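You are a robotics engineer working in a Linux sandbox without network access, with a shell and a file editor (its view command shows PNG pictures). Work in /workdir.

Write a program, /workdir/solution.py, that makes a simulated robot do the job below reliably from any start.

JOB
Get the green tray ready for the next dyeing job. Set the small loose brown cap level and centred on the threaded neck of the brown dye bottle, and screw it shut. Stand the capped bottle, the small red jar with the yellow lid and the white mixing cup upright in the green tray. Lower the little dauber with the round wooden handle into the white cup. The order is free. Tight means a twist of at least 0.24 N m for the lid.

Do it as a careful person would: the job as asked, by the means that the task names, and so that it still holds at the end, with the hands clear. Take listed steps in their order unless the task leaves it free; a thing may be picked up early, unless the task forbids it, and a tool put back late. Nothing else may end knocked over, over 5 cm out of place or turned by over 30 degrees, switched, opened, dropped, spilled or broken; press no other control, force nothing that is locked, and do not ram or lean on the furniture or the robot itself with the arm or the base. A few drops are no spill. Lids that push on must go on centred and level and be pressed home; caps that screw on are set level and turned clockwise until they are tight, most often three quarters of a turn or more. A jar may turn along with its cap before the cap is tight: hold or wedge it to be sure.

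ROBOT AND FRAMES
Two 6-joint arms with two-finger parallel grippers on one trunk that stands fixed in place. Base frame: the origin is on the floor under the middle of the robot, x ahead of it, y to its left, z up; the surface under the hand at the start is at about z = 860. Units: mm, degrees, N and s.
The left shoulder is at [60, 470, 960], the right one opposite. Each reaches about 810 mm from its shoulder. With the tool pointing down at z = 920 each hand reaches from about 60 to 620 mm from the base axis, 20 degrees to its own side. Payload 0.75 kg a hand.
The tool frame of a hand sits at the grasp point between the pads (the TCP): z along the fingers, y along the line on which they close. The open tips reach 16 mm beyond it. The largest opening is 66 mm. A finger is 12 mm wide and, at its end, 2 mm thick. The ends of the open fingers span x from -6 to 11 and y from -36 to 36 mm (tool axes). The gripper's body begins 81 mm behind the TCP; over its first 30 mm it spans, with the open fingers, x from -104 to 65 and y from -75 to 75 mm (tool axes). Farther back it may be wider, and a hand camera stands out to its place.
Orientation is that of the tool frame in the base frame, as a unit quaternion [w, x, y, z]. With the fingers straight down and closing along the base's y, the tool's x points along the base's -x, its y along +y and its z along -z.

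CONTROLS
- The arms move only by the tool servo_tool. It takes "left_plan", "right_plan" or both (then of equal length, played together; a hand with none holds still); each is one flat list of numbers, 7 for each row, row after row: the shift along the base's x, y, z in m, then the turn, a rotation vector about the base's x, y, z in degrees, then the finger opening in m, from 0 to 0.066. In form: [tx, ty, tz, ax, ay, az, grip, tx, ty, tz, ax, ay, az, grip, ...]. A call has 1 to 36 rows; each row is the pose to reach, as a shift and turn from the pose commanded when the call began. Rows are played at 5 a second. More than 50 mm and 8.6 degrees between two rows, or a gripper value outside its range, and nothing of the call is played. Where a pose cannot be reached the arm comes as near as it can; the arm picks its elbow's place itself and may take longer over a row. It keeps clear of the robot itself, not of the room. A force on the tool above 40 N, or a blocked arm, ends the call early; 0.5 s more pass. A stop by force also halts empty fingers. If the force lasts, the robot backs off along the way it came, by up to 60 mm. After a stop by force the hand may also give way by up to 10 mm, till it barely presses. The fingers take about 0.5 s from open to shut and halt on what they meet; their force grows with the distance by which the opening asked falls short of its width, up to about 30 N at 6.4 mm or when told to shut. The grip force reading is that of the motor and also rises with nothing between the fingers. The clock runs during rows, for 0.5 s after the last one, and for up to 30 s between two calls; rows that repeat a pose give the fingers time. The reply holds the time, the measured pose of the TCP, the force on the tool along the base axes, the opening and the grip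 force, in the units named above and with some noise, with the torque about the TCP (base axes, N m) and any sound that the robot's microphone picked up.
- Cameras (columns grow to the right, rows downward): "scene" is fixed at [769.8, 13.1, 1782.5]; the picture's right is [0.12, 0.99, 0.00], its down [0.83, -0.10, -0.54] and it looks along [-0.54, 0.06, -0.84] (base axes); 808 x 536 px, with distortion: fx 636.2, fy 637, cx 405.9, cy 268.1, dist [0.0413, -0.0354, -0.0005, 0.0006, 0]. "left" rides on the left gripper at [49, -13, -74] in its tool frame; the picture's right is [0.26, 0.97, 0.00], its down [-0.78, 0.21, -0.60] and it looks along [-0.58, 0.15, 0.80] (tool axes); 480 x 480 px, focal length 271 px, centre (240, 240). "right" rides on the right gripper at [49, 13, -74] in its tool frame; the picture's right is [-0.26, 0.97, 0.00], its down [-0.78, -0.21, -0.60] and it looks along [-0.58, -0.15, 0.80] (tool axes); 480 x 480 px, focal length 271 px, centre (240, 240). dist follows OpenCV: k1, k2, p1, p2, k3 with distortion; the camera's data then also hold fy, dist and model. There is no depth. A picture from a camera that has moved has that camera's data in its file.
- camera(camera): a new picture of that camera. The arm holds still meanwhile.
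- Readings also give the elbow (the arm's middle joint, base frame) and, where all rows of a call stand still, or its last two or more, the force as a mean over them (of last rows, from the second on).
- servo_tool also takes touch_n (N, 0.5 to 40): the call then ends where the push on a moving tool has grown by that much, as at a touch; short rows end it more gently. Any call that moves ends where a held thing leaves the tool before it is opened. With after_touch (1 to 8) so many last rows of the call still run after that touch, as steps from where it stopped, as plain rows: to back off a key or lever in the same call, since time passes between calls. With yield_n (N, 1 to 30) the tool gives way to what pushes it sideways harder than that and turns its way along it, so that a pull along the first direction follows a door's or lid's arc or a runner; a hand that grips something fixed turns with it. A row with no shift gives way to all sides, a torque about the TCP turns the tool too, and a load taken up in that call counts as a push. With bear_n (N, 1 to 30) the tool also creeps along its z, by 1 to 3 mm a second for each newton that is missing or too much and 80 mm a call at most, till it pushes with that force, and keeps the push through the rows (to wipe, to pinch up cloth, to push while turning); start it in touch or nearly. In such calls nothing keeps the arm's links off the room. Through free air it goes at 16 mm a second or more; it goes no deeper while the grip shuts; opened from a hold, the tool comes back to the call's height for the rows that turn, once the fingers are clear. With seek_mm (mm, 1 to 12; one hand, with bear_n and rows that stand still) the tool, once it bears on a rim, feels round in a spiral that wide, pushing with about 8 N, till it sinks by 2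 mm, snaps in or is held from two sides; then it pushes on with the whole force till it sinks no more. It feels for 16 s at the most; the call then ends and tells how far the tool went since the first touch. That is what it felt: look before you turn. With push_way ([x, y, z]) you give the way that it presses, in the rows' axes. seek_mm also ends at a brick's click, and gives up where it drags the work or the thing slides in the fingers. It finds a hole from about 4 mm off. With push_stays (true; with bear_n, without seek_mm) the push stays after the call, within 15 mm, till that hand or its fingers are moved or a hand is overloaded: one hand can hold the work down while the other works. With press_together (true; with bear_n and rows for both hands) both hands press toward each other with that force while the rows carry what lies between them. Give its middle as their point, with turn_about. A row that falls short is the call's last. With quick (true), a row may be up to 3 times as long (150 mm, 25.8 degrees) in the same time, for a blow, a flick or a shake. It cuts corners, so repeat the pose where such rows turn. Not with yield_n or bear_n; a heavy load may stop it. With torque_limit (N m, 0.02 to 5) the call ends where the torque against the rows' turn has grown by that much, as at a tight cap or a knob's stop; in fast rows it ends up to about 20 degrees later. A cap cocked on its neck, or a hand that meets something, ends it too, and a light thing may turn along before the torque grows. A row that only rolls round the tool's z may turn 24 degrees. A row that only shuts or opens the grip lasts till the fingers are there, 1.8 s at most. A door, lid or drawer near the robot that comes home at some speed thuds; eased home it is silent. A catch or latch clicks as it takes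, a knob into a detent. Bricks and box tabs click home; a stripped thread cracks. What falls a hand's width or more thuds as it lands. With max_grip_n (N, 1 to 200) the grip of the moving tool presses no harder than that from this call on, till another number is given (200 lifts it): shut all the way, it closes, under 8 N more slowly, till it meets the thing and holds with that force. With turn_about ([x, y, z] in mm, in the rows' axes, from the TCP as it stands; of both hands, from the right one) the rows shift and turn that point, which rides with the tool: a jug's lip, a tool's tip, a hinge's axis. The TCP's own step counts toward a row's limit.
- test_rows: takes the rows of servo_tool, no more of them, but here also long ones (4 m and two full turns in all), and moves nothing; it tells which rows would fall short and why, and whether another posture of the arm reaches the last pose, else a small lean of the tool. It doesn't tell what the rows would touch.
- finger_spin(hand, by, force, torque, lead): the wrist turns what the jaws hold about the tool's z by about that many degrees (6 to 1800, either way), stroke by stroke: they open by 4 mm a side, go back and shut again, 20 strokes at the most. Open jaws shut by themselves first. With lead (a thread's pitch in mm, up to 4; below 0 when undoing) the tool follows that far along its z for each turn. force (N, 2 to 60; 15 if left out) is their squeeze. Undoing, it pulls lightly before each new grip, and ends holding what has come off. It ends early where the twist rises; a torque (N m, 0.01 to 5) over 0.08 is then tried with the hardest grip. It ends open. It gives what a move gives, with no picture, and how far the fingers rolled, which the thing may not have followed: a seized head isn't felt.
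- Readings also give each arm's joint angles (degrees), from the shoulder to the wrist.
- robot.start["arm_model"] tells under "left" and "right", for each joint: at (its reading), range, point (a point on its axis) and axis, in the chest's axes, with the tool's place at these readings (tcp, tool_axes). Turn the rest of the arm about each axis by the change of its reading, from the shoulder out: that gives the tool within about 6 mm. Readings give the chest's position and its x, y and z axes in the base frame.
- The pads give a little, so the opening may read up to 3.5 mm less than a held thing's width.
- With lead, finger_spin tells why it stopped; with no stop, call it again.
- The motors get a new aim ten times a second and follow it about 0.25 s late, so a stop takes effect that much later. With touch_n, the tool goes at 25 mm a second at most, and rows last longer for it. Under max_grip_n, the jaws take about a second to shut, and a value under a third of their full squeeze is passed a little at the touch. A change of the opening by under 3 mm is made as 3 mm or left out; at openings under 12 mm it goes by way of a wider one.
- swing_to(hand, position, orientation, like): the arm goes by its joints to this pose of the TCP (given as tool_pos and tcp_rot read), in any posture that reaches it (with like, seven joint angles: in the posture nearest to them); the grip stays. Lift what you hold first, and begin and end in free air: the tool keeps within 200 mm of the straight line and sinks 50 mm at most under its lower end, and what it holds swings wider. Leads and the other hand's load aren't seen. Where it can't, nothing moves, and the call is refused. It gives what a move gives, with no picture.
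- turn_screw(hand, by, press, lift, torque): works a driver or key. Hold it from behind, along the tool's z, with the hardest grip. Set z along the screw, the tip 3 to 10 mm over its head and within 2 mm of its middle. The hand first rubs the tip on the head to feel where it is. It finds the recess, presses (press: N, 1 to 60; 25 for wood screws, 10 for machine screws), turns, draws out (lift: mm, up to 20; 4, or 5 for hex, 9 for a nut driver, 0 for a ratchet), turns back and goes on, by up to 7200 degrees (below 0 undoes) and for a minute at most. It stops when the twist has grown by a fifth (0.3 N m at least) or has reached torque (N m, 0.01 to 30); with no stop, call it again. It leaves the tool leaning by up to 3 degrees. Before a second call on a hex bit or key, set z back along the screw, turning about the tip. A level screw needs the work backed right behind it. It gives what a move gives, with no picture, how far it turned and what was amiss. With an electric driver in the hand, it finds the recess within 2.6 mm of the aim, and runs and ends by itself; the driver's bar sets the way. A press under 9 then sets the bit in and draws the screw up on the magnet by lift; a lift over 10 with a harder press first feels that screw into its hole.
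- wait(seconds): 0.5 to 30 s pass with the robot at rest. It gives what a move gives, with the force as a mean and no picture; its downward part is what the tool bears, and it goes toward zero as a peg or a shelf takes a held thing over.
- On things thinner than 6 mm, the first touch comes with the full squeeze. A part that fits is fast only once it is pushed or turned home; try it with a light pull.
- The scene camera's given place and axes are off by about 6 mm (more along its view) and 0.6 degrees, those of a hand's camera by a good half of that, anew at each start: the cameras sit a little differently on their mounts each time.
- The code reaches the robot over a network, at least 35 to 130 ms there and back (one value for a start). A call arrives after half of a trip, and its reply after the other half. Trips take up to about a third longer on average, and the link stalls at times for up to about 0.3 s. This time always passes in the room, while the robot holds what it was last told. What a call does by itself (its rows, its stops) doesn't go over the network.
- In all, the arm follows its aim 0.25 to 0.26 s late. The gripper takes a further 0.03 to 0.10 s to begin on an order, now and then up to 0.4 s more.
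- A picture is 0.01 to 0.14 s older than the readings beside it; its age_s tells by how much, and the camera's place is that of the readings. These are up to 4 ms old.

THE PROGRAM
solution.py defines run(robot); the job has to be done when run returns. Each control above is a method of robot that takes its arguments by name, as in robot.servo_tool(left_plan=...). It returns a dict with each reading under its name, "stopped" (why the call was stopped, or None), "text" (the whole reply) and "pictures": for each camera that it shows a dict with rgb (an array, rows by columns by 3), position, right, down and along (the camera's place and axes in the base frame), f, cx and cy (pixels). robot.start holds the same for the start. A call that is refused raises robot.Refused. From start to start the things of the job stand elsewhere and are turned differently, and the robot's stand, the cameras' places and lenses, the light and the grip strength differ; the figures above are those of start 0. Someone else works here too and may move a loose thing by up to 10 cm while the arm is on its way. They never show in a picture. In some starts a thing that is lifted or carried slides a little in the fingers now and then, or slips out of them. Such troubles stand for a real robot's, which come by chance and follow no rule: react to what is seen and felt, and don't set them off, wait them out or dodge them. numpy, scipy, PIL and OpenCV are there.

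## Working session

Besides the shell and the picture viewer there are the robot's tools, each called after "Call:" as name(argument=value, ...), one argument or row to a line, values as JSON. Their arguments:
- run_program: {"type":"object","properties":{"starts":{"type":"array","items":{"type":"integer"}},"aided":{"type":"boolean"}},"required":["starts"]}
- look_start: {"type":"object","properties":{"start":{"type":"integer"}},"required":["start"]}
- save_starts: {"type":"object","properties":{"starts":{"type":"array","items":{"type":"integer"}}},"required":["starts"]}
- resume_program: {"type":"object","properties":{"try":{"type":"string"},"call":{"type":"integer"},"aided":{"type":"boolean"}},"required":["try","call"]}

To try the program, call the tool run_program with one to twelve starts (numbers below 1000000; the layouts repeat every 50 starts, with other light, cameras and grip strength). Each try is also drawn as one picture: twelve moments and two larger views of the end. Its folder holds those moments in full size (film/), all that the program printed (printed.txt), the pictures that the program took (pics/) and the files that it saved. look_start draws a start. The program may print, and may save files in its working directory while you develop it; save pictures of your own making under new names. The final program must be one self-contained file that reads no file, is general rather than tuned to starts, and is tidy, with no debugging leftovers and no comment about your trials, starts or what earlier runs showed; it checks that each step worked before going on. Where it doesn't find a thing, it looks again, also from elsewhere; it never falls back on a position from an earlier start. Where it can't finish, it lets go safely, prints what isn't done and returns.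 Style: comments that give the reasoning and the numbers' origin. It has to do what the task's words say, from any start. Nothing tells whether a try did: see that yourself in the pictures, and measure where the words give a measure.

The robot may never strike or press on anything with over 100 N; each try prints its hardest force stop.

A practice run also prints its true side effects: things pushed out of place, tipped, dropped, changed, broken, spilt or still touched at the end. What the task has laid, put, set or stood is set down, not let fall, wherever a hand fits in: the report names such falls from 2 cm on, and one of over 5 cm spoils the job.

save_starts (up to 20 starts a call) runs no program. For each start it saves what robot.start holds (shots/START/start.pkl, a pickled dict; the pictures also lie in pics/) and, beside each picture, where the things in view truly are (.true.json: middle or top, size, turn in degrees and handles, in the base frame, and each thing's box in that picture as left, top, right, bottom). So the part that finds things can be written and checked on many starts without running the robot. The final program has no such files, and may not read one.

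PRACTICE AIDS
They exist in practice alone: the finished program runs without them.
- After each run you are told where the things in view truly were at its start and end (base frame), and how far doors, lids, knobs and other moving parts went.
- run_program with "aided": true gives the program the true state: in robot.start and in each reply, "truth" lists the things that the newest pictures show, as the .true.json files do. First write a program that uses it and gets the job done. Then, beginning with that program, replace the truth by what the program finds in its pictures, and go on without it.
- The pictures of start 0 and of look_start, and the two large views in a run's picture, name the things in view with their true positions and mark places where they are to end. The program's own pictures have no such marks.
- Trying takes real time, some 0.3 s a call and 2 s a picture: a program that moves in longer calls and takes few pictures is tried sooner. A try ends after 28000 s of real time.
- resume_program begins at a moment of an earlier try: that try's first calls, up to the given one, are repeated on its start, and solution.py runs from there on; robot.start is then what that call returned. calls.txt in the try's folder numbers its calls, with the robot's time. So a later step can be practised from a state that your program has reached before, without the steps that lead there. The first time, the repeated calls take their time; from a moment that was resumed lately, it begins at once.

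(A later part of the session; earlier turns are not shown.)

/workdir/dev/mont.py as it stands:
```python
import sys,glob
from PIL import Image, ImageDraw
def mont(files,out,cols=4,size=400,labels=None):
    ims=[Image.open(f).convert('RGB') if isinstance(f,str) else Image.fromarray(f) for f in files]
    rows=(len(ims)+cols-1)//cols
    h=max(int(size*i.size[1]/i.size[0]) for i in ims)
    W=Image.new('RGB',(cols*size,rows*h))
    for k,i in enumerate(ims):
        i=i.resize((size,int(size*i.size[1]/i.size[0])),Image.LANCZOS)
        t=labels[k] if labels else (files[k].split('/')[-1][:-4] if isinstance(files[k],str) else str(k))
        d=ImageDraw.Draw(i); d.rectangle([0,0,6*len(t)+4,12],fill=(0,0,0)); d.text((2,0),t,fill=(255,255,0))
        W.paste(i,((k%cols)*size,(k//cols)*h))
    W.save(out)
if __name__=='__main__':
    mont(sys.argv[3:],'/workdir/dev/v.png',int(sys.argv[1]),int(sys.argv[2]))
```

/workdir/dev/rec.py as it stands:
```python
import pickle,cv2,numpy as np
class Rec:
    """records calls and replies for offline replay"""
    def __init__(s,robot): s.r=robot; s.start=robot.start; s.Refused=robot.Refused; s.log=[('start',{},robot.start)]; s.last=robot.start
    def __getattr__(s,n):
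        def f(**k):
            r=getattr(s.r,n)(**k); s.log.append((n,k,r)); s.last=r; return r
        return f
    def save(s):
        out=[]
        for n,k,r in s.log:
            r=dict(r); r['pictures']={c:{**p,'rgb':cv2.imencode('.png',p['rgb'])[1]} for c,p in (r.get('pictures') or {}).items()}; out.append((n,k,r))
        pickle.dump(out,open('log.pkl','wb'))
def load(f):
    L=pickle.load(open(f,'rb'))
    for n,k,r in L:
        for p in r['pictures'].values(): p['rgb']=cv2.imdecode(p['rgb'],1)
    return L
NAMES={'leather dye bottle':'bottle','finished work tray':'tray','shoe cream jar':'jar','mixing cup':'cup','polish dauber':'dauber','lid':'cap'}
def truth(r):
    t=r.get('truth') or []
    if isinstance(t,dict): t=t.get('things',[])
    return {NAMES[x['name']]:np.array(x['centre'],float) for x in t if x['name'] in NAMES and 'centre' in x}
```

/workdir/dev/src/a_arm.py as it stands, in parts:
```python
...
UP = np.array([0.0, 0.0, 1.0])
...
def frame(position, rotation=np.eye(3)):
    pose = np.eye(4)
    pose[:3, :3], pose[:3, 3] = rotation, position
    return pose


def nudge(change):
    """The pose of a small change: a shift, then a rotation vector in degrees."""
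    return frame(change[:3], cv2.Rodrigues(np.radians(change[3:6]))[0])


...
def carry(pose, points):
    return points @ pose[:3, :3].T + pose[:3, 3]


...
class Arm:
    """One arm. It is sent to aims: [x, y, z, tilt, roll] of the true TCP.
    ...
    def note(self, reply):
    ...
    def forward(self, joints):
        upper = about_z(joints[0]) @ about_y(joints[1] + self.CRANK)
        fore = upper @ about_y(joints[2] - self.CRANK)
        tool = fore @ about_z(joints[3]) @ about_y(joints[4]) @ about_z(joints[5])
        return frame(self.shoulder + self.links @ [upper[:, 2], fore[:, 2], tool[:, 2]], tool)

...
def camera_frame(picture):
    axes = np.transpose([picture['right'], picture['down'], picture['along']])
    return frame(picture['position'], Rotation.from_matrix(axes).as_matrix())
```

Call:
run_program(
  starts=[1,4,5,8,9,66,67,69],
  aided=true,
)

```text
start 1: the program ran to its end; ended at 99 s after 43 calls; force stops 0; side effects: none; picture: runs/011_start1/film.png
truly, at the start (base frame, mm): leather dye bottle middle [264.0, 148.0, 924.0], turned -73.0 degrees; finished work tray top [405.0, -152.0, 863.0], turned 90.0 degrees; shoe cream jar middle [507.0, 176.0, 890.0], turned -56.0 degrees; mixing cup middle [281.0, -352.0, 898.0], turned -135.0 degrees; polish dauber middle [244.0, -115.0, 895.0], turned 128.0 degrees; finished work tray middle [405.0, -152.0, 872.0], turned 90.0 degrees; polish tin middle [520.0, -307.0, 872.0], turned -25.0 degrees; polish tin middle [520.0, -222.0, 872.0], turned -61.0 degrees; lid middle [260.0, -52.0, 868.0], turned 90.0 degrees; dusty shoe middle [551.0, 620.0, 902.0], turned -86.0 degrees
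truly, at the end (base frame, mm): leather dye bottle middle [264.0, 148.0, 924.0], turned -73.0 degrees; finished work tray top [405.0, -152.0, 863.0], turned 90.0 degrees; shoe cream jar middle [507.0, 176.0, 890.0], turned -56.0 degrees; mixing cup middle [281.0, -352.0, 898.0], turned -135.0 degrees; polish dauber middle [244.0, -115.0, 895.0], turned 128.0 degrees; dusty shoe middle [551.0, 620.0, 902.0], turned -86.0 degrees; polish tin middle [520.0, -307.0, 872.0], turned -25.0 degrees; polish tin middle [520.0, -222.0, 872.0], turned -61.0 degrees; finished work tray middle [405.0, -152.0, 872.0], turned 90.0 degrees
truly, parts that move: brush drawer slides from 0 (shut) to 336 (open) mm: 0 at the start, 0 to 0 on the way, 0 at the end; sealer timer dial turns from 0 (shut) to 180 (open) degrees: 0 at the start, 0 to 0 on the way, 0 at the end; foil stamper switch turns from 0 (shut) to 70 (open) degrees: 0 at the start, 0 to 0 on the way, 0 at the end; polish drawer slides from 0 (shut) to 336 (open) mm: 0 at the start, 0 to 0 on the way, 0 at the end; meter crank turns from 0 (shut) to 360 (open) degrees: 0 at the start, 0 to 0 on the way, 0 at the end; meter zero button slides from 0 (shut) to 4 (open) mm: -0 at the start, -0 to -0 on the way, -0 at the end; buckle drawer slides from 0 (shut) to 336 (open) mm: 0 at the start, 0 to 0 on the way, 0 at the end
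left [ 274.  166. 1180.    5.    0.]
  miss [ 3.2 -0.8 -4.5 -0.3  0.1]
left [ 229.   63. 1180.   25.    0.]
  miss [-1.2 -2.2 -2.   0.2 -0. ]
left [ 355.   37. 1130.   30.   80.]
  miss [ 0.2  1.  -2.5 -1.3 -0.2]
left [ 321.  -23. 1080.   25.    0.]
  miss [-0.9  1.  -0.9 -1.1  0.4]
left [ 288.  -47. 1130.   30.  -80.]
  miss [ 0.2 -1.4  0.5 -1.3 -0.4]
cap [ 254.  -35. 1000.   15.    0.] [-2.4  4.  -0.6 -1.4 -0.1]
dauber [ 233.  -82. 1008.   30.    0.] [ 0.5 -0.6 -1.3  0.   0. ]
jar [ 492.  186. 1000.   15.    0.] [-1.2 -3.1  1.8 -0.  -0.3]
bottle [ 264.  148. 1033.    0.    0.] [2.2 2.1 5.5 0.2 0.7]
right [ 275. -406. 1180.    0.    0.]
  miss [ 0.  -1.2  0.5 -0.  -0. ]
right [ 289. -194. 1180.    0.    0.]
  miss [ 1.2  0.5 -3.7 -0.3 -0.4]
right [ 351. -132. 1130.    5.   80.]
  miss [ 0.6  1.9 -2.1 -1.1  0.2]
right [ 307. -231. 1080.   20.    0.]
  miss [-2.9 -1.   0.5 -1.2  0.3]
right [ 416. -205. 1130.    0.  -80.]
  miss [ 1.6  1.   0.9 -1.3 -0.2]
cap [ 686. -363. 1000.   30.    0.] [-1.7 -2.8 -3.8 -0.8 -0.3]
dauber [ 244. -115. 1017.    0.    0.] [0.3 0.4 4.5 0.  0.2]
cup [ 281. -352. 1017.    0.    0.] [-2.2 -0.8  4.1  0.5 -0.2]
bottle [ 253.  115. 1024.   30.    0.] [  2.3   1.2 -10.1  -0.7   0. ]

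start 4: the program ran to its end; ended at 104 s after 45 calls; force stops 0; side effects: none; picture: runs/011_start4/film.png
truly, at the start (base frame, mm): leather dye bottle middle [288.0, 0.0, 924.0], turned 17.0 degrees; finished work tray top [405.0, -179.0, 863.0], turned 90.0 degrees; shoe cream jar middle [451.0, 31.0, 890.0], turned 169.0 degrees; mixing cup middle [276.0, -271.0, 898.0], turned 40.0 degrees; polish dauber middle [232.0, -170.0, 895.0], turned -173.0 degrees; finished work tray middle [405.0, -179.0, 872.0], turned 90.0 degrees; polish tin middle [520.0, -334.0, 872.0], turned -25.0 degrees; dusty shoe middle [551.0, 620.0, 902.0], turned -86.0 degrees; polish tin middle [520.0, -249.0, 872.0], turned -61.0 degrees; lid middle [260.0, -79.0, 868.0], turned 90.0 degrees; buckle drawer middle [385.0, 534.0, 740.0], slid to 0.0 (shut 0.0, open 336.0); brush drawer middle [385.0, -403.0, 740.0], slid to 0.0 (shut 0.0, open 336.0); open polish tin middle [530.0, -49.0, 867.0], turned -90.0 degrees; button pack middle [670.0, -299.0, 863.0], turned -91.0 degrees; stiffened felt disc middle [685.0, 636.0, 861.0], turned -90.0 degrees; card holder middle [730.0, 400.0, 862.0], turned -95.0 degrees
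truly, at the end (base frame, mm): leather dye bottle middle [288.0, 0.0, 924.0], turned 17.0 degrees; finished work tray top [405.0, -179.0, 863.0], turned 90.0 degrees; shoe cream jar middle [451.0, 31.0, 890.0], turned 169.0 degrees; mixing cup middle [276.0, -271.0, 898.0], turned 40.0 degrees; polish dauber middle [232.0, -170.0, 895.0], turned -173.0 degrees; polish tin middle [520.0, -334.0, 872.0], turned -25.0 degrees; dusty shoe middle [551.0, 620.0, 902.0], turned -86.0 degrees; polish tin middle [520.0, -249.0, 872.0], turned -61.0 degrees; brush drawer middle [385.0, -403.0, 740.0], slid to 0.0 (shut 0.0, open 336.0); finished work tray middle [405.0, -179.0, 872.0], turned 90.0 degrees; buckle drawer middle [385.0, 534.0, 740.0], slid to 0.0 (shut 0.0, open 336.0)
truly, parts that move: buckle drawer slides from 0 (shut) to 336 (open) mm: 0 at the start, 0 to 0 on the way, 0 at the end; brush drawer slides from 0 (shut) to 336 (open) mm: 0 at the start, 0 to 0 on the way, 0 at the end; polish drawer slides from 0 (shut) to 336 (open) mm: 0 at the start, 0 to 0 on the way, 0 at the end; sealer timer dial turns from 0 (shut) to 180 (open) degrees: 0 at the start, 0 to 0 on the way, 0 at the end; meter crank turns from 0 (shut) to 360 (open) degrees: 0 at the start, 0 to 0 on the way, 0 at the end; pinch roller knob turns from 0 (shut) to 80 (open) degrees: 0 at the start, 0 to 0 on the way, 0 at the end
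left [ 276.  142. 1180.    5.    0.]
  miss [ 3.8 -2.8 -3.5 -0.3  0. ]
left [ 233.   37. 1180.   25.    0.]
  miss [-2.7  0.1 -2.3 -0.1 -0.2]
left [ 359.   11. 1130.   30.   80.]
  miss [ 0.1  1.4 -0.6 -1.3 -0. ]
left [ 308.  -20. 1080.   30.    0.]
  miss [ 0.4 -0.9 -8.2 -1.6  0.1]
left [ 274.  -45. 1130.   35.  -80.]
  miss [-1.1  0.9 11.4 -0.6 -0.1]
cap [ 254.  -62. 1000.   15.    0.] [-0.8  2.2 -2.4 -1.1  0. ]
dauber [ 223. -136. 1008.   30.    0.] [ 0.6 -0.6 -4.7  0.   0.2]
jar [ 439.   45. 1000.   15.    0.] [-1.1  0.4  3.7 -0.1 -0.4]
bottle [ 280.   16. 1031.   15.    0.] [-0.4  0.5  1.9  0.1  0.2]
right [ 276. -426. 1180.    0.    0.]
  miss [ 2.6  0.   0.1 -0.3 -0.1]
right [ 287. -218. 1180.    0.    0.]
  miss [-0.3  1.7 -3.4  0.1  0.2]
right [ 353. -157. 1130.    5.   80.]
  miss [ 0.6  0.7 -1.3 -1.3 -0.1]
right [ 304. -253. 1080.   20.    0.]
  miss [-2.2 -1.9  2.2 -1.   0.1]
right [ 413. -232. 1130.    0.  -80.]
  miss [ 1.8  0.5 -1.2 -1.3 -0. ]
cap [ 685. -389. 1000.   30.    0.] [-2.7 -1.1 -9.5 -1.4 -0.2]
dauber [ 232. -170. 1017.    0.    0.] [0.7 0.8 9.6 0.5 0.1]
cup [ 276. -271. 1017.    0.    0.] [-1.8 -1.4  2.2  0.1  0. ]
jar [ 429.    3. 1000.   30.    0.] [ 1.7  1.8 -8.6 -0.4 -0. ]
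bottle [ 280.  -16. 1031.   15.    0.] [-0.7 -2.1  2.3 -0.1 -0.2]

start 5: the program ran to its end; ended at 99 s after 43 calls; force stops 0; side effects: none; picture: runs/011_start5/film.png
truly, at the start (base frame, mm): leather dye bottle middle [364.0, 177.0, 924.0], turned -110.0 degrees; finished work tray top [505.0, -37.0, 863.0], turned 90.0 degrees; shoe cream jar middle [444.0, 291.0, 890.0], turned -3.0 degrees; mixing cup middle [350.0, -210.0, 898.0], turned -146.0 degrees; polish dauber middle [340.0, 3.0, 895.0], turned 29.0 degrees; lid middle [360.0, 63.0, 868.0], turned 90.0 degrees; finished work tray middle [505.0, -37.0, 872.0], turned 90.0 degrees; polish tin middle [620.0, -107.0, 872.0], turned -61.0 degrees
truly, at the end (base frame, mm): leather dye bottle middle [364.0, 177.0, 924.0], turned -110.0 degrees; finished work tray top [505.0, -37.0, 863.0], turned 90.0 degrees; shoe cream jar middle [444.0, 291.0, 890.0], turned -3.0 degrees; mixing cup middle [350.0, -210.0, 898.0], turned -146.0 degrees; polish dauber middle [340.0, 3.0, 895.0], turned 29.0 degrees
truly, parts that move: polish drawer slides from 0 (shut) to 336 (open) mm: 0 at the start, 0 to 0 on the way, 0 at the end; dye drawer slides from 0 (shut) to 336 (open) mm: 0 at the start, 0 to 0 on the way, 0 at the end; brush drawer slides from 0 (shut) to 336 (open) mm: 0 at the start, 0 to 0 on the way, 0 at the end; heel tip drawer slides from 0 (shut) to 336 (open) mm: 0 at the start, 0 to 0 on the way, 0 at the end
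left [ 380.  238. 1180.    0.    0.]
  miss [-1.  -0.5 -6.5 -0.1 -0.3]
left [ 312.  113. 1180.   20.    0.]
  miss [ 1.9 -3.3 -0.3 -0.  -0. ]
left [ 436.  111. 1130.   25.   80.]
  miss [-0.8  1.7  0.  -1.3  0.1]
left [ 415.   50. 1080.   20.    0.]
  miss [-1.5  1.3 -2.2 -1.4  0. ]
left [ 369.   41. 1130.   30.  -80.]
  miss [ 0.3 -2.1 -3.9 -1.9 -0.1]
cap [ 360.   63. 1000.    0.    0.] [-0.7  3.3  5.2 -1.1 -0.2]
dauber [ 331.   19. 1015.   15.    0.] [ 0.6  1.7  0.9 -0.2  0.5]
cup [ 331. -164. 1000.   45.    0.] [-0.3 -2.2 -6.6 -0.3 -0.5]
jar [ 444.  291. 1000.    0.    0.] [-0.2  4.1  8.8  0.4  1. ]
bottle [ 364.  177. 1033.    0.    0.] [-0.5 -3.3 -0.1  0.1 -0.7]
right [ 378. -303. 1180.    0.    0.]
  miss [ 3.1  3.2 -1.8 -0.3  0.2]
right [ 327. -149. 1180.   15.    0.]
  miss [-3.4  3.6 -4.2 -0.2  0.4]
right [ 384.  -87. 1130.   25.   80.]
  miss [ 0.6 -2.5 -6.2 -1.9 -0.2]
right [ 409. -118. 1080.   20.    0.]
  miss [-1.4 -2.1  4.2 -1.5  0.2]
right [ 446. -156. 1130.   20.  -80.]
  miss [ 3.3 -0.9  2.2 -0.8 -0.6]
dauber [ 331.  -13. 1015.   15.    0.] [-3.3  0.5 -1.8 -1.   0.1]
cup [ 350. -210. 1017.    0.    0.] [-0.2  1.4  3.9  0.2  0.1]
bottle [ 343.  132. 1012.   45.    0.] [ 0.7 -2.9 -9.9 -0.6  0.2]

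start 8: the program ran to its end; ended at 101 s after 43 calls; force stops 0; side effects: none; picture: runs/011_start8/film.png
truly, at the start (base frame, mm): leather dye bottle middle [421.0, 54.0, 924.0], turned -75.0 degrees; finished work tray top [455.0, -261.0, 863.0], turned 90.0 degrees; shoe cream jar middle [549.0, 86.0, 890.0], turned -165.0 degrees; mixing cup middle [304.0, -330.0, 898.0], turned 150.0 degrees; polish dauber middle [303.0, -234.0, 895.0], turned -5.0 degrees; finished work tray middle [455.0, -261.0, 872.0], turned 90.0 degrees; lid middle [310.0, -161.0, 868.0], turned 90.0 degrees; polish tin middle [570.0, -331.0, 872.0], turned -61.0 degrees; dusty shoe middle [601.0, 570.0, 902.0], turned -86.0 degrees; polish tin middle [570.0, -416.0, 872.0], turned -25.0 degrees; buckle drawer middle [435.0, 485.0, 740.0], slid to 0.0 (shut 0.0, open 336.0); open polish tin middle [580.0, -131.0, 867.0], turned -90.0 degrees; brush drawer middle [435.0, -453.0, 740.0], slid to 0.0 (shut 0.0, open 336.0); button pack middle [720.0, -381.0, 863.0], turned -91.0 degrees; button pack middle [720.0, -286.0, 863.0], turned -92.0 degrees; stiffened felt disc middle [735.0, 586.0, 861.0], turned -90.0 degrees
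truly, at the end (base frame, mm): leather dye bottle middle [421.0, 54.0, 924.0], turned -75.0 degrees; finished work tray top [455.0, -261.0, 863.0], turned 90.0 degrees; shoe cream jar middle [549.0, 86.0, 890.0], turned -165.0 degrees; mixing cup middle [304.0, -330.0, 898.0], turned 150.0 degrees; polish dauber middle [303.0, -234.0, 895.0], turned -5.0 degrees; finished work tray middle [455.0, -261.0, 872.0], turned 90.0 degrees; polish tin middle [570.0, -416.0, 872.0], turned -25.0 degrees; dusty shoe middle [601.0, 570.0, 902.0], turned -86.0 degrees; polish tin middle [570.0, -331.0, 872.0], turned -61.0 degrees; lid middle [310.0, -161.0, 868.0], turned 90.0 degrees; buckle drawer middle [435.0, 485.0, 740.0], slid to 0.0 (shut 0.0, open 336.0); brush drawer middle [435.0, -453.0, 740.0], slid to 0.0 (shut 0.0, open 336.0)
truly, parts that move: buckle drawer slides from 0 (shut) to 336 (open) mm: 0 at the start, 0 to 0 on the way, 0 at the end; brush drawer slides from 0 (shut) to 336 (open) mm: 0 at the start, 0 to 0 on the way, 0 at the end; polish drawer slides from 0 (shut) to 336 (open) mm: 0 at the start, 0 to 0 on the way, 0 at the end; dye drawer slides from 0 (shut) to 336 (open) mm: 0 at the start, 0 to 0 on the way, 0 at the end; sealer timer dial turns from 0 (shut) to 180 (open) degrees: 0 at the start, 0 to 0 on the way, 0 at the end; meter crank turns from 0 (shut) to 360 (open) degrees: 0 at the start, 0 to 0 on the way, 0 at the end; pinch roller knob turns from 0 (shut) to 80 (open) degrees: 0 at the start, 0 to 0 on the way, 0 at the end; heel tip drawer slides from 0 (shut) to 336 (open) mm: 0 at the start, 0 to 0 on the way, 0 at the end
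left [ 291.  113. 1180.   15.    0.]
  miss [ 0.6 -0.1 -5.8 -0.9 -0.1]
left [ 259.   -3. 1180.   30.    0.]
  miss [-0.1 -1.7 -0.9 -0.1  0. ]
left [ 373.    2. 1130.   40.   80.]
  miss [ 0.3  2.3 -2.3 -1.5  0. ]
left [ 338.  -70. 1080.   35.    0.]
  miss [-0.4 -0.8 -1.9 -1.6  0.1]
left [ 282.  -63. 1130.   45.  -80.]
  miss [ 0.7 -2.6 -3.6 -1.8 -0.2]
cap [ 292. -115. 1000.   45.    0.] [-2.6  4.9  3.6 -1.2 -0.2]
jar [ 521.  108. 1000.   30.    0.] [ 0.8  0.1  1.1 -0.1  0.5]
bottle [ 409.   68. 1031.   15.    0.] [-0.7 -0.3  3.6  0.2 -0.3]
right [ 328. -489. 1180.    0.    0.]
  miss [ 1.5  0.2 -1.1 -0.3  0.3]
right [ 329. -285. 1180.    0.    0.]
  miss [-0.1 -0.7 -2.4 -0.2 -0.1]
right [ 427. -215. 1130.    0.   80.]
  miss [-1.4  0.9 -1.1 -1.1  0.2]
right [ 340. -313. 1080.   20.    0.]
  miss [-1.2 -0.5  2.5 -0.7  0.2]
right [ 452. -315. 1130.    0.  -80.]
  miss [ 2.4 -0.2 -2.1 -1.  -0.1]
cap [ 721. -466. 1000.   45.    0.] [-3.1 -0.  -6.2 -1.1 -0.3]
dauber [ 303. -234. 1017.    0.    0.] [ 0.4 -0.8  7.6  0.6 -0. ]
cup [ 304. -330. 1017.    0.    0.] [ 0.4 -0.6  1.4 -0.2 -0.2]
jar [ 516.   49. 1000.   45.    0.] [-0.1 -0.6 -9.8 -0.4  0. ]
bottle [ 401.   25. 1024.   30.    0.] [ 0.9  0.1  0.6  0.1 -0.1]

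start 9: the program ran to its end; ended at 97 s after 43 calls; force stops 0; side effects: none; picture: runs/011_start9/film.png
truly, at the start (base frame, mm): leather dye bottle middle [346.0, -21.0, 924.0], turned -147.0 degrees; finished work tray top [405.0, -226.0, 863.0], turned 90.0 degrees; shoe cream jar middle [344.0, 73.0, 890.0], turned 163.0 degrees; mixing cup middle [238.0, -404.0, 898.0], turned -39.0 degrees; polish dauber middle [218.0, -274.0, 895.0], turned 11.0 degrees; finished work tray middle [405.0, -226.0, 872.0], turned 90.0 degrees; lid middle [260.0, -126.0, 868.0], turned 90.0 degrees; dusty shoe middle [551.0, 620.0, 902.0], turned -86.0 degrees; polish tin middle [520.0, -381.0, 872.0], turned -25.0 degrees; polish tin middle [520.0, -296.0, 872.0], turned -61.0 degrees
truly, at the end (base frame, mm): leather dye bottle middle [346.0, -21.0, 924.0], turned -147.0 degrees; finished work tray top [405.0, -226.0, 863.0], turned 90.0 degrees; shoe cream jar middle [344.0, 73.0, 890.0], turned 163.0 degrees; mixing cup middle [238.0, -404.0, 898.0], turned -39.0 degrees; polish dauber middle [218.0, -274.0, 895.0], turned 11.0 degrees; polish tin middle [520.0, -381.0, 872.0], turned -25.0 degrees; finished work tray middle [405.0, -226.0, 872.0], turned 90.0 degrees; polish tin middle [520.0, -296.0, 872.0], turned -61.0 degrees; lid middle [260.0, -126.0, 868.0], turned 90.0 degrees
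truly, parts that move: brush drawer slides from 0 (shut) to 336 (open) mm: 0 at the start, 0 to 0 on the way, 0 at the end; meter crank turns from 0 (shut) to 360 (open) degrees: 0 at the start, 0 to 0 on the way, 0 at the end; pinch roller knob turns from 0 (shut) to 80 (open) degrees: 0 at the start, 0 to 0 on the way, 0 at the end; meter zero button slides from 0 (shut) to 4 (open) mm: -0 at the start, -0 to -0 on the way, -0 at the end; heel tip drawer slides from 0 (shut) to 336 (open) mm: 0 at the start, 0 to 0 on the way, 0 at the end
left [ 263.  125. 1180.   10.    0.]
  miss [ 0.5 -2.7 -4.  -0.7 -0.2]
left [ 219.   39. 1180.   30.    0.]
  miss [-0.9 -0.8 -4.2 -0.3  0.1]
left [ 349.    0. 1130.   35.   80.]
  miss [ 0.6  1.2 -1.7 -1.4  0.1]
left [ 312.  -64. 1080.   30.    0.]
  miss [-0.3  0.5 -1.6 -1.5  0. ]
left [ 260.  -58. 1130.   40.  -80.]
  miss [ 0.9 -1.6 -3.1 -1.9 -0.2]
cap [ 249.  -93. 1000.   30.    0.] [-2.6  5.5  4.1 -1.2 -0.2]
jar [ 344.   73. 1000.    0.    0.] [ 0.2 -2.9  6.2  0.1  0.1]
bottle [ 337.   -5. 1031.   15.    0.] [ 1.2  2.1 -4.2 -0.1  0.2]
right [ 278. -462. 1180.    0.    0.]
  miss [ 0.8 -1.   2.5  0.2 -0.4]
right [ 286. -260. 1180.    0.    0.]
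  miss [-0.6 -0.6 -2.3 -0.4  0.4]
right [ 372. -186. 1130.    0.   80.]
  miss [ 1.3  2.2 -4.2 -0.9 -0.2]
right [ 300. -291. 1080.   20.    0.]
  miss [-2.4 -3.5  4.9 -0.6 -0.3]
right [ 409. -278. 1130.    0.  -80.]
  miss [ 0.3  2.8 -3.  -1.3  0.4]
cap [ 685. -433. 1000.   30.    0.] [-1.3 -0.  -8.4 -1.3  0. ]
dauber [ 218. -274. 1017.    0.    0.] [-1.1 -2.4 11.8  0.5 -0.1]
cup [ 238. -404. 1017.    0.    0.] [-0.1  1.4  0.1  0.2  0.6]
jar [ 328.   42. 1000.   30.    0.] [ 0.6 -0.6 -9.9 -0.9  0. ]
bottle [ 336.  -36. 1031.   15.    0.] [ 2.  -2.   3.9  0.1 -0.6]

start 66: the program ran to its end; ended at 98 s after 43 calls; force stops 0; side effects: none; picture: runs/011_start66/film.png
truly, at the start (base frame, mm): leather dye bottle middle [299.0, -16.0, 924.0], turned 173.0 degrees; finished work tray top [405.0, -269.0, 863.0], turned 90.0 degrees; shoe cream jar middle [459.0, -31.0, 890.0], turned 107.0 degrees; mixing cup middle [355.0, -481.0, 898.0], turned 0.0 degrees; polish dauber middle [253.0, -281.0, 895.0], turned -72.0 degrees; lid middle [260.0, -169.0, 868.0], turned 90.0 degrees; finished work tray middle [405.0, -269.0, 872.0], turned 90.0 degrees; dusty shoe middle [551.0, 570.0, 902.0], turned -86.0 degrees; polish tin middle [520.0, -339.0, 872.0], turned -61.0 degrees; polish tin middle [520.0, -424.0, 872.0], turned -25.0 degrees
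truly, at the end (base frame, mm): leather dye bottle middle [299.0, -16.0, 924.0], turned 173.0 degrees; finished work tray top [405.0, -269.0, 863.0], turned 90.0 degrees; shoe cream jar middle [459.0, -31.0, 890.0], turned 107.0 degrees; mixing cup middle [355.0, -481.0, 898.0], turned 0.0 degrees; polish dauber middle [253.0, -281.0, 895.0], turned -72.0 degrees; polish tin middle [520.0, -424.0, 872.0], turned -25.0 degrees; finished work tray middle [405.0, -269.0, 872.0], turned 90.0 degrees; polish tin middle [520.0, -339.0, 872.0], turned -61.0 degrees; lid middle [260.0, -169.0, 868.0], turned 90.0 degrees
truly, parts that move: brush drawer slides from 0 (shut) to 336 (open) mm: 0 at the start, 0 to 0 on the way, 0 at the end; sealer arm turns from 0 (shut) to 38 (open) degrees: -0 at the start, -0 to -0 on the way, -0 at the end; meter crank turns from 0 (shut) to 360 (open) degrees: 0 at the start, 0 to 0 on the way, 0 at the end; pinch roller knob turns from 0 (shut) to 80 (open) degrees: 0 at the start, 0 to 0 on the way, 0 at the end; meter zero button slides from 0 (shut) to 4 (open) mm: -0 at the start, -0 to -0 on the way, -0 at the end; polish drawer slides from 0 (shut) to 336 (open) mm: 0 at the start, 0 to 0 on the way, 0 at the end; sealer timer dial turns from 0 (shut) to 180 (open) degrees: 0 at the start, 0 to 0 on the way, 0 at the end
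left [ 266.   85. 1180.   10.    0.]
  miss [ 1.7 -3.9 -7.  -0.5 -0.3]
left [ 2.23e+02 -1.00e+00  1.18e+03  3.00e+01  0.00e+00]
  miss [-1.  -2.4 -5.9 -0.7  0.3]
left [ 338.    2. 1130.   40.   80.]
  miss [ 0.8  4.2  3.  -1.3 -0.2]
left [ 298.  -70. 1080.   35.    0.]
  miss [-1.9  1.1  0.  -1.1  0.2]
left [ 263.  -99. 1130.   40.  -80.]
  miss [ 0.1 -1.8  1.3 -1.4 -0. ]
cap [ 250. -136. 1000.   30.    0.] [-1.2  2.3 -1.  -1.4  0. ]
jar [ 437.   -4. 1000.   30.    0.] [ 0.7  3.9 -1.5  0.1  0.2]
bottle [ 291.    0. 1031.   15.    0.] [ 0.6 -3.1  5.4  0.5 -0.1]
right [ 279. -495. 1180.    0.    0.]
  miss [ 0.1 -0.4  0.3  0.  -0.1]
right [ 281. -298. 1180.    0.    0.]
  miss [1.3 3.8 1.1 0.2 0.5]
right [ 374. -225. 1130.    0.   80.]
  miss [-0.9 -2.2 -4.2 -1.4 -0.1]
right [ 292. -326. 1080.   20.    0.]
  miss [-2.4 -0.8  5.2 -0.6  0.1]
right [ 404. -323. 1130.    0.  -80.]
  miss [ 1.5  0.2 -3.9 -1.   0.1]
cap [ 685. -474. 1000.   30.    0.] [-3.1 -1.3 -7.1 -1.1 -0.5]
dauber [ 253. -281. 1017.    0.    0.] [-1.   0.5  8.8  0.7  0.3]
cup [ 355. -481. 1017.    0.    0.] [ 2.7  0.5 -0.2 -0.2 -0.1]
jar [ 447.  -44. 1000.   15.    0.] [-0.6 -2.6 -8.4 -0.3  0.1]
bottle [ 291.  -32. 1031.   15.    0.] [ 1.1  2.6  2.4 -0.2  0.1]

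start 67: the program ran to its end; ended at 94 s after 41 calls; force stops 0; side effects: none; picture: runs/011_start67/film.png
truly, at the start (base frame, mm): leather dye bottle middle [379.0, 241.0, 924.0], turned -92.0 degrees; finished work tray top [432.0, 50.0, 863.0], turned 90.0 degrees; shoe cream jar middle [600.0, 343.0, 890.0], turned -90.0 degrees; mixing cup middle [357.0, -148.0, 898.0], turned -76.0 degrees; polish dauber middle [302.0, 25.0, 895.0], turned 80.0 degrees; lid middle [287.0, 150.0, 868.0], turned 90.0 degrees; finished work tray middle [432.0, 50.0, 872.0], turned 90.0 degrees; polish tin middle [547.0, -20.0, 872.0], turned -61.0 degrees; polish tin middle [547.0, -105.0, 872.0], turned -25.0 degrees; open polish tin middle [557.0, 180.0, 867.0], turned -90.0 degrees; polish drawer middle [435.0, 216.0, 740.0], slid to 0.0 (shut 0.0, open 336.0)
truly, at the end (base frame, mm): leather dye bottle middle [379.0, 241.0, 924.0], turned -92.0 degrees; finished work tray top [432.0, 50.0, 863.0], turned 90.0 degrees; shoe cream jar middle [600.0, 343.0, 890.0], turned -90.0 degrees; mixing cup middle [357.0, -148.0, 898.0], turned -76.0 degrees; polish dauber middle [302.0, 25.0, 895.0], turned 80.0 degrees; lid middle [287.0, 150.0, 868.0], turned 90.0 degrees
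truly, parts that move: polish drawer slides from 0 (shut) to 336 (open) mm: 0 at the start, 0 to 0 on the way, 0 at the end; dye drawer slides from 0 (shut) to 336 (open) mm: 0 at the start, 0 to 0 on the way, 0 at the end; brush drawer slides from 0 (shut) to 336 (open) mm: 0 at the start, 0 to 0 on the way, 0 at the end; heel tip drawer slides from 0 (shut) to 336 (open) mm: 0 at the start, 0 to 0 on the way, 0 at the end; sealer timer dial turns from 0 (shut) to 180 (open) degrees: 0 at the start, 0 to 0 on the way, 0 at the end; sealer arm turns from 0 (shut) to 38 (open) degrees: -0 at the start, -0 to -0 on the way, -0 at the end; foil stamper switch turns from 0 (shut) to 70 (open) degrees: 0 at the start, 0 to 0 on the way, 0 at the end; foil stamper ram slides from 0 (shut) to 40 (open) mm: 0 at the start, 0 to 0 on the way, 0 at the end
left [ 306.  320. 1180.    0.    0.]
  miss [ 1.7 -1.  -2.5 -0.5  0.2]
left [ 284.  144. 1180.   10.    0.]
  miss [-2.5 -2.  -5.  -0.1 -0.2]
left [ 398.  154. 1130.   15.   80.]
  miss [ 3.2  1.5  0.4 -1.2  0.1]
left [ 342.  137. 1080.   20.    0.]
  miss [-1.5  0.8 -1.9 -1.   0.1]
left [ 349.   70. 1130.   15.  -80.]
  miss [-0.  -0.9  1.2 -1.  -0.1]
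cap [ 287.  150. 1000.    0.    0.] [-1.8  1.2  0.6 -1.1  0. ]
dauber [ 302.   25. 1017.    0.    0.] [-0.5  1.8  0.4 -0.3 -0.2]
cup [ 336. -103. 1000.   45.    0.] [-0.3  0.1 -6.8 -0.3  0.2]
jar [ 582.  347. 1000.   15.    0.] [-0.6 -0.2  4.   0.1 -0. ]
bottle [ 379.  241. 1033.    0.    0.] [ 1.3 -0.8  4.8  0.4  0.1]
right [ 310. -234. 1180.    0.    0.]
  miss [ 1.7  1.6 -2.  -0.3  0.2]
right [ 275.  -82. 1180.   15.    0.]
  miss [-0.   1.  -3.5 -0.3  0.1]
right [ 321.  -19. 1130.   25.   80.]
  miss [-0.5 -0.6 -3.1 -1.4  0. ]
right [ 350.  -47. 1080.   20.    0.]
  miss [-0.8 -0.1  1.  -1.3  0.1]
right [ 395.  -80. 1130.   20.  -80.]
  miss [ 1.1  1.7 -0.1 -0.9 -0.1]
dauber [ 294.    9. 1015.   15.    0.] [-2.1 -3.   0.8 -1.2  0.3]
cup [ 357. -148. 1017.    0.    0.] [-0.1 -0.9  3.1  0.2 -0.4]

start 69: the program ran to its end; ended at 100 s after 45 calls; force stops 0; side effects: none; picture: runs/011_start69/film.png
truly, at the start (base frame, mm): leather dye bottle middle [438.0, 25.0, 924.0], turned 76.0 degrees; finished work tray top [405.0, -208.0, 863.0], turned 90.0 degrees; shoe cream jar middle [379.0, 177.0, 890.0], turned 127.0 degrees; mixing cup middle [361.0, -431.0, 898.0], turned -63.0 degrees; polish dauber middle [249.0, -169.0, 895.0], turned -30.0 degrees; dusty shoe middle [551.0, 620.0, 902.0], turned -86.0 degrees; polish tin middle [520.0, -363.0, 872.0], turned -25.0 degrees; polish tin middle [520.0, -278.0, 872.0], turned -61.0 degrees; finished work tray middle [405.0, -208.0, 872.0], turned 90.0 degrees; buckle drawer middle [385.0, 534.0, 740.0], slid to 0.0 (shut 0.0, open 336.0); brush drawer middle [385.0, -403.0, 740.0], slid to 0.0 (shut 0.0, open 336.0); stiffened felt disc middle [685.0, 636.0, 861.0], turned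 -90.0 degrees; card holder middle [730.0, 400.0, 862.0], turned -95.0 degrees; ribbon reel middle [680.0, -508.0, 875.0], turned -90.0 degrees; lid middle [260.0, -108.0, 868.0], turned 90.0 degrees; button pack middle [670.0, -328.0, 863.0], turned -91.0 degrees
truly, at the end (base frame, mm): leather dye bottle middle [438.0, 25.0, 924.0], turned 76.0 degrees; finished work tray top [405.0, -208.0, 863.0], turned 90.0 degrees; shoe cream jar middle [379.0, 177.0, 890.0], turned 127.0 degrees; mixing cup middle [361.0, -431.0, 898.0], turned -63.0 degrees; polish dauber middle [287.0, -253.0, 895.0], turned -50.0 degrees; polish tin middle [520.0, -363.0, 872.0], turned -25.0 degrees; dusty shoe middle [551.0, 620.0, 902.0], turned -86.0 degrees; finished work tray middle [405.0, -208.0, 872.0], turned 90.0 degrees; polish tin middle [520.0, -278.0, 872.0], turned -61.0 degrees; brush drawer middle [385.0, -403.0, 740.0], slid to 0.0 (shut 0.0, open 336.0); buckle drawer middle [385.0, 534.0, 740.0], slid to 0.0 (shut 0.0, open 336.0)
truly, parts that move: buckle drawer slides from 0 (shut) to 336 (open) mm: 0 at the start, 0 to 0 on the way, 0 at the end; brush drawer slides from 0 (shut) to 336 (open) mm: 0 at the start, 0 to 0 on the way, 0 at the end; polish drawer slides from 0 (shut) to 336 (open) mm: 0 at the start, 0 to 0 on the way, 0 at the end; sealer timer dial turns from 0 (shut) to 180 (open) degrees: 0 at the start, 0 to 0 on the way, 0 at the end; meter crank turns from 0 (shut) to 360 (open) degrees: 0 at the start, 0 to 0 on the way, 0 at the end; pinch roller knob turns from 0 (shut) to 80 (open) degrees: 0 at the start, 0 to 0 on the way, 0 at the end; meter zero button slides from 0 (shut) to 4 (open) mm: -0 at the start, -0 to -0 on the way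, -0 at the end
left [ 279.  115. 1180.    5.    0.]
  miss [-0.6 -1.8 -3.4 -0.4 -0.1]
left [ 237.   10. 1180.   25.    0.]
  miss [ 0.5 -0.1 -4.4 -0.6 -0.2]
left [ 347.   17. 1130.   35.   80.]
  miss [ 0.4  0.5 -0.5 -1.1  0.1]
left [ 311.  -47. 1080.   30.    0.]
  miss [ 0.1  0.7 -2.6 -1.2  0.4]
left [ 275.  -72. 1130.   35.  -80.]
  miss [-0.7 -0.5  2.4 -1.1 -0.5]
cap [ 249.  -75. 1000.   30.    0.] [-0.9  3.7 -1.5 -1.5  0.2]
dauber [ 239. -135. 1008.   30.    0.] [-0.5 -2.3 -1.1  0.3 -0.3]
jar [ 379.  177. 1000.    0.    0.] [ 0.   1.3  6.1 -0.   0.4]
bottle [ 426.   39. 1031.   15.    0.] [-0.1 -1.  -3.2 -0.  -0.4]
right [ 277. -447. 1180.    0.    0.]
  miss [ 0.6  0.3 -0.4 -0.1  0.3]
right [ 285. -242. 1180.    0.    0.]
  miss [ 0.   0.6 -1.2 -0.   0.2]
right [ 372. -167. 1130.    0.   80.]
  miss [-1.   1.6 -2.7 -1.3 -0.3]
right [ 301. -276. 1080.   20.    0.]
  miss [-1.1 -1.6  2.9 -0.7  0.3]
right [ 409. -261. 1130.    0.  -80.]
  miss [ 2.1  0.8 -2.6 -0.7 -0.2]
cap [ 685. -416. 1000.   30.    0.] [-2.3 -0.8 -5.9 -1.4 -0. ]
dauber [ 287. -253. 1017.    0.    0.] [-0.4 -1.9  8.1  0.7 -0.2]
cup [ 361. -431. 1017.    0.    0.] [-0.4  0.7 -0.3 -0.2  0.2]
jar [ 357.  133. 1000.   45.    0.] [  1.4   0.5 -11.3  -0.6  -0.3]
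bottle [ 417.   -3. 1024.   30.    0.] [-0.3  0.   4.4 -0.   0.2]
```

```bash
cd /workdir/dev; cat > src/b_shape.py <<'E'
from a_arm import *
# ------------------------------------------------------------------- shapes

def lathe(*rings):
    """Points on rings of (radius, height) around the z axis."""
    turn = np.linspace(0, 2 * np.pi, 40, endpoint=False)
    return np.vstack([np.c_[r * np.cos(turn), r * np.sin(turn), np.full(40, z)] for r, z in rings])


def rounded_box(*rings):
    """Points on rectangles of (half width, half length, height) with 6 mm corners."""
    corner = lathe((6, 0))
    return np.vstack([corner + np.sign(corner + 1e-9) * [a - 6, b - 6, 0] + z * UP for a, b, z in rings])


def finger(opening, side, sections):
    """Corners of one finger in the tool frame."""
    return np.array([[x, side * (opening / 2 + y), z]
                     for z, low, high, thick in sections for x in (low, high) for y in (0, thick)])


FINGER = [(16, 0, 9.5, 2), (-20, -7, 19, 14), (-62, -16, 30, 42)]

SHAPES = {
    'tray': [(rounded_box((61.2, 126.5, 0), (64.8, 129.2, 25)), 'green')],
    'cup': [(lathe((27.8, 0), (36, 75)), 'white')],
    'jar': [(lathe((23.8, 0), (25.8, 4), (25.8, 43), (24.2, 49.3)), 'red'),
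            (lathe((25.2, 49.3), (25.2, 56.3), (21.6, 60)), 'yellow')],
    'dauber': [(lathe((18.3, 0), (18.3, 16.3)), 'grey'),
               (lathe((10.8, 16.3), (10.8, 66.3), (7.2, 70)), 'wood')],
    'cap': [(lathe((14.9, 0), (14.9, 15.5)), 'brown'), (lathe((14.7, 15.6)), 'plum')],
    'bottle': [(lathe((24.3, 2), (24.3, 18.4)), 'dye'), (lathe((26.3, 18.4), (26.3, 71.6)), 'label'),
               (lathe((26.3, 71.6), (26.3, 85.2)), 'band'),
               (lathe((14.9, 111.2), (14.9, 112)), None), (lathe((12.4, 112.8)), None)],
}
E
cat > src/c_see.py <<'E'
from b_shape import *
# ----------------------------------------------------------------- pictures

class View:
    """One picture, with the readings that say where it was taken."""

    def __init__(self, picture, arm=None):
        self.arm, self.name = arm, arm.side if arm else 'scene'
        self.given = camera_frame(picture)
        self.focal = np.array([picture['f'], picture.get('fy', picture['f'])])
        self.centre = np.array([picture['cx'], picture['cy']]) - 0.5   # to pixel indices
        self.dist = picture.get('dist')
        self.rgb = rgb = np.float32(picture['rgb'])
        self.size = np.array(rgb.shape[1::-1])
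        self.camera = self.given
        hidden = np.ones(rgb.shape[:2], np.uint8)
        hidden[4:-4, 4:-4] = 0
        if arm:
            self.joints, self.width = arm.joints, arm.width
            self.unbend = inv(arm.forward(arm.joints)) @ self.given @ inv(arm.camera)
        self.border = hidden
        # Blur mixes light, not grey levels: edges lie true only with the gamma undone.
        self.light = cv2.GaussianBlur(255 * (rgb / 255) ** 2.2, (0, 0), 0.6)

    def place(self, state):
        """Sets where tool and camera are, from this camera's errors."""
        if self.arm:
            self.tool = self.arm.forward(self.joints + state[6:12]) @ self.unbend @ nudge(state[12:])
            self.camera = self.tool @ self.arm.camera @ nudge(state)
        else:
            self.camera = self.given @ nudge(state) @ nudge(state[12:])

    def pixels(self, points):
        seen = (points - self.camera[:3, 3]) @ self.camera[:3, :3]
        flat = seen[..., :2] / np.maximum(seen[..., 2:], 1.0)
        if self.dist is not None:
            # The tangential terms move a pixel by under 0.5 and are left out.
            square_radius = np.minimum(np.sum(flat * flat, -1, keepdims=True), 1.0)
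            flat = flat * (1 + square_radius * (self.dist[0] + square_radius * self.dist[1]))
        return flat * self.focal + self.centre

    def hull(self, points):
        """Outline of convex points: samples on it (as mixing weights) and outward normals."""
        pixels = self.pixels(points)
        corners = cv2.convexHull(np.float32(pixels), returnPoints=False)[:, 0]
        after = np.roll(corners, -1)
        sides = pixels[after] - pixels[corners]
        lengths = norm(sides, axis=1) + 1e-9
        ends = np.cumsum(lengths)
        along = np.linspace(0, ends[-1], int(np.clip(ends[-1] / 2.5, 12, 200)), endpoint=False)
        k = np.searchsorted(ends, along, 'right')
        back = ((ends[k] - along) / lengths[k])[:, None]
        samples = points[corners[k]] * back + points[after[k]] * (1 - back)
        return samples, sides[k, ::-1] * [1, -1] / lengths[k, None]


def sample(image, pixels):
    """Bilinear samples at an (n, m, 2) array of pixels."""
    return cv2.remap(image, np.float32(pixels), None, cv2.INTER_LINEAR, borderMode=cv2.BORDER_REPLICATE)
E
cat > t9.py <<'E'
# finger silhouettes: overlay initial model with nominal mount
import sys; sys.path.insert(0,'src')
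from c_see import *
from rec import *
from mont import mont
class R: pass
ims=[]
L=load('../runs/011_start5/log.pkl'); r=R(); r.start=L[0][2]; arms={s:Arm(r,s) for s in('left','right')}
for n,k,rep in L[1:]:
    if n=='servo_tool':
        for a in arms.values(): a.note(rep)
    elif k['camera']!='scene':
        a=arms[k['camera']]; v=View(rep['pictures'][a.side],a); v.place(np.zeros(18)); im=np.uint8(255*(v.rgb/255)**.6).copy()
        for s in(-1,1):
            X,nn=v.hull(carry(v.tool,finger(v.width,s,FINGER)))
            for u in v.pixels(X): cv2.circle(im,tuple(int(x) for x in u),1,(0,255,255),-1)
        ims.append(im)
mont([ims[i] for i in (0,5,6,7,10,16)],'v.png',3,480)
E
python3 t9.py
```

```text
(no output)
```

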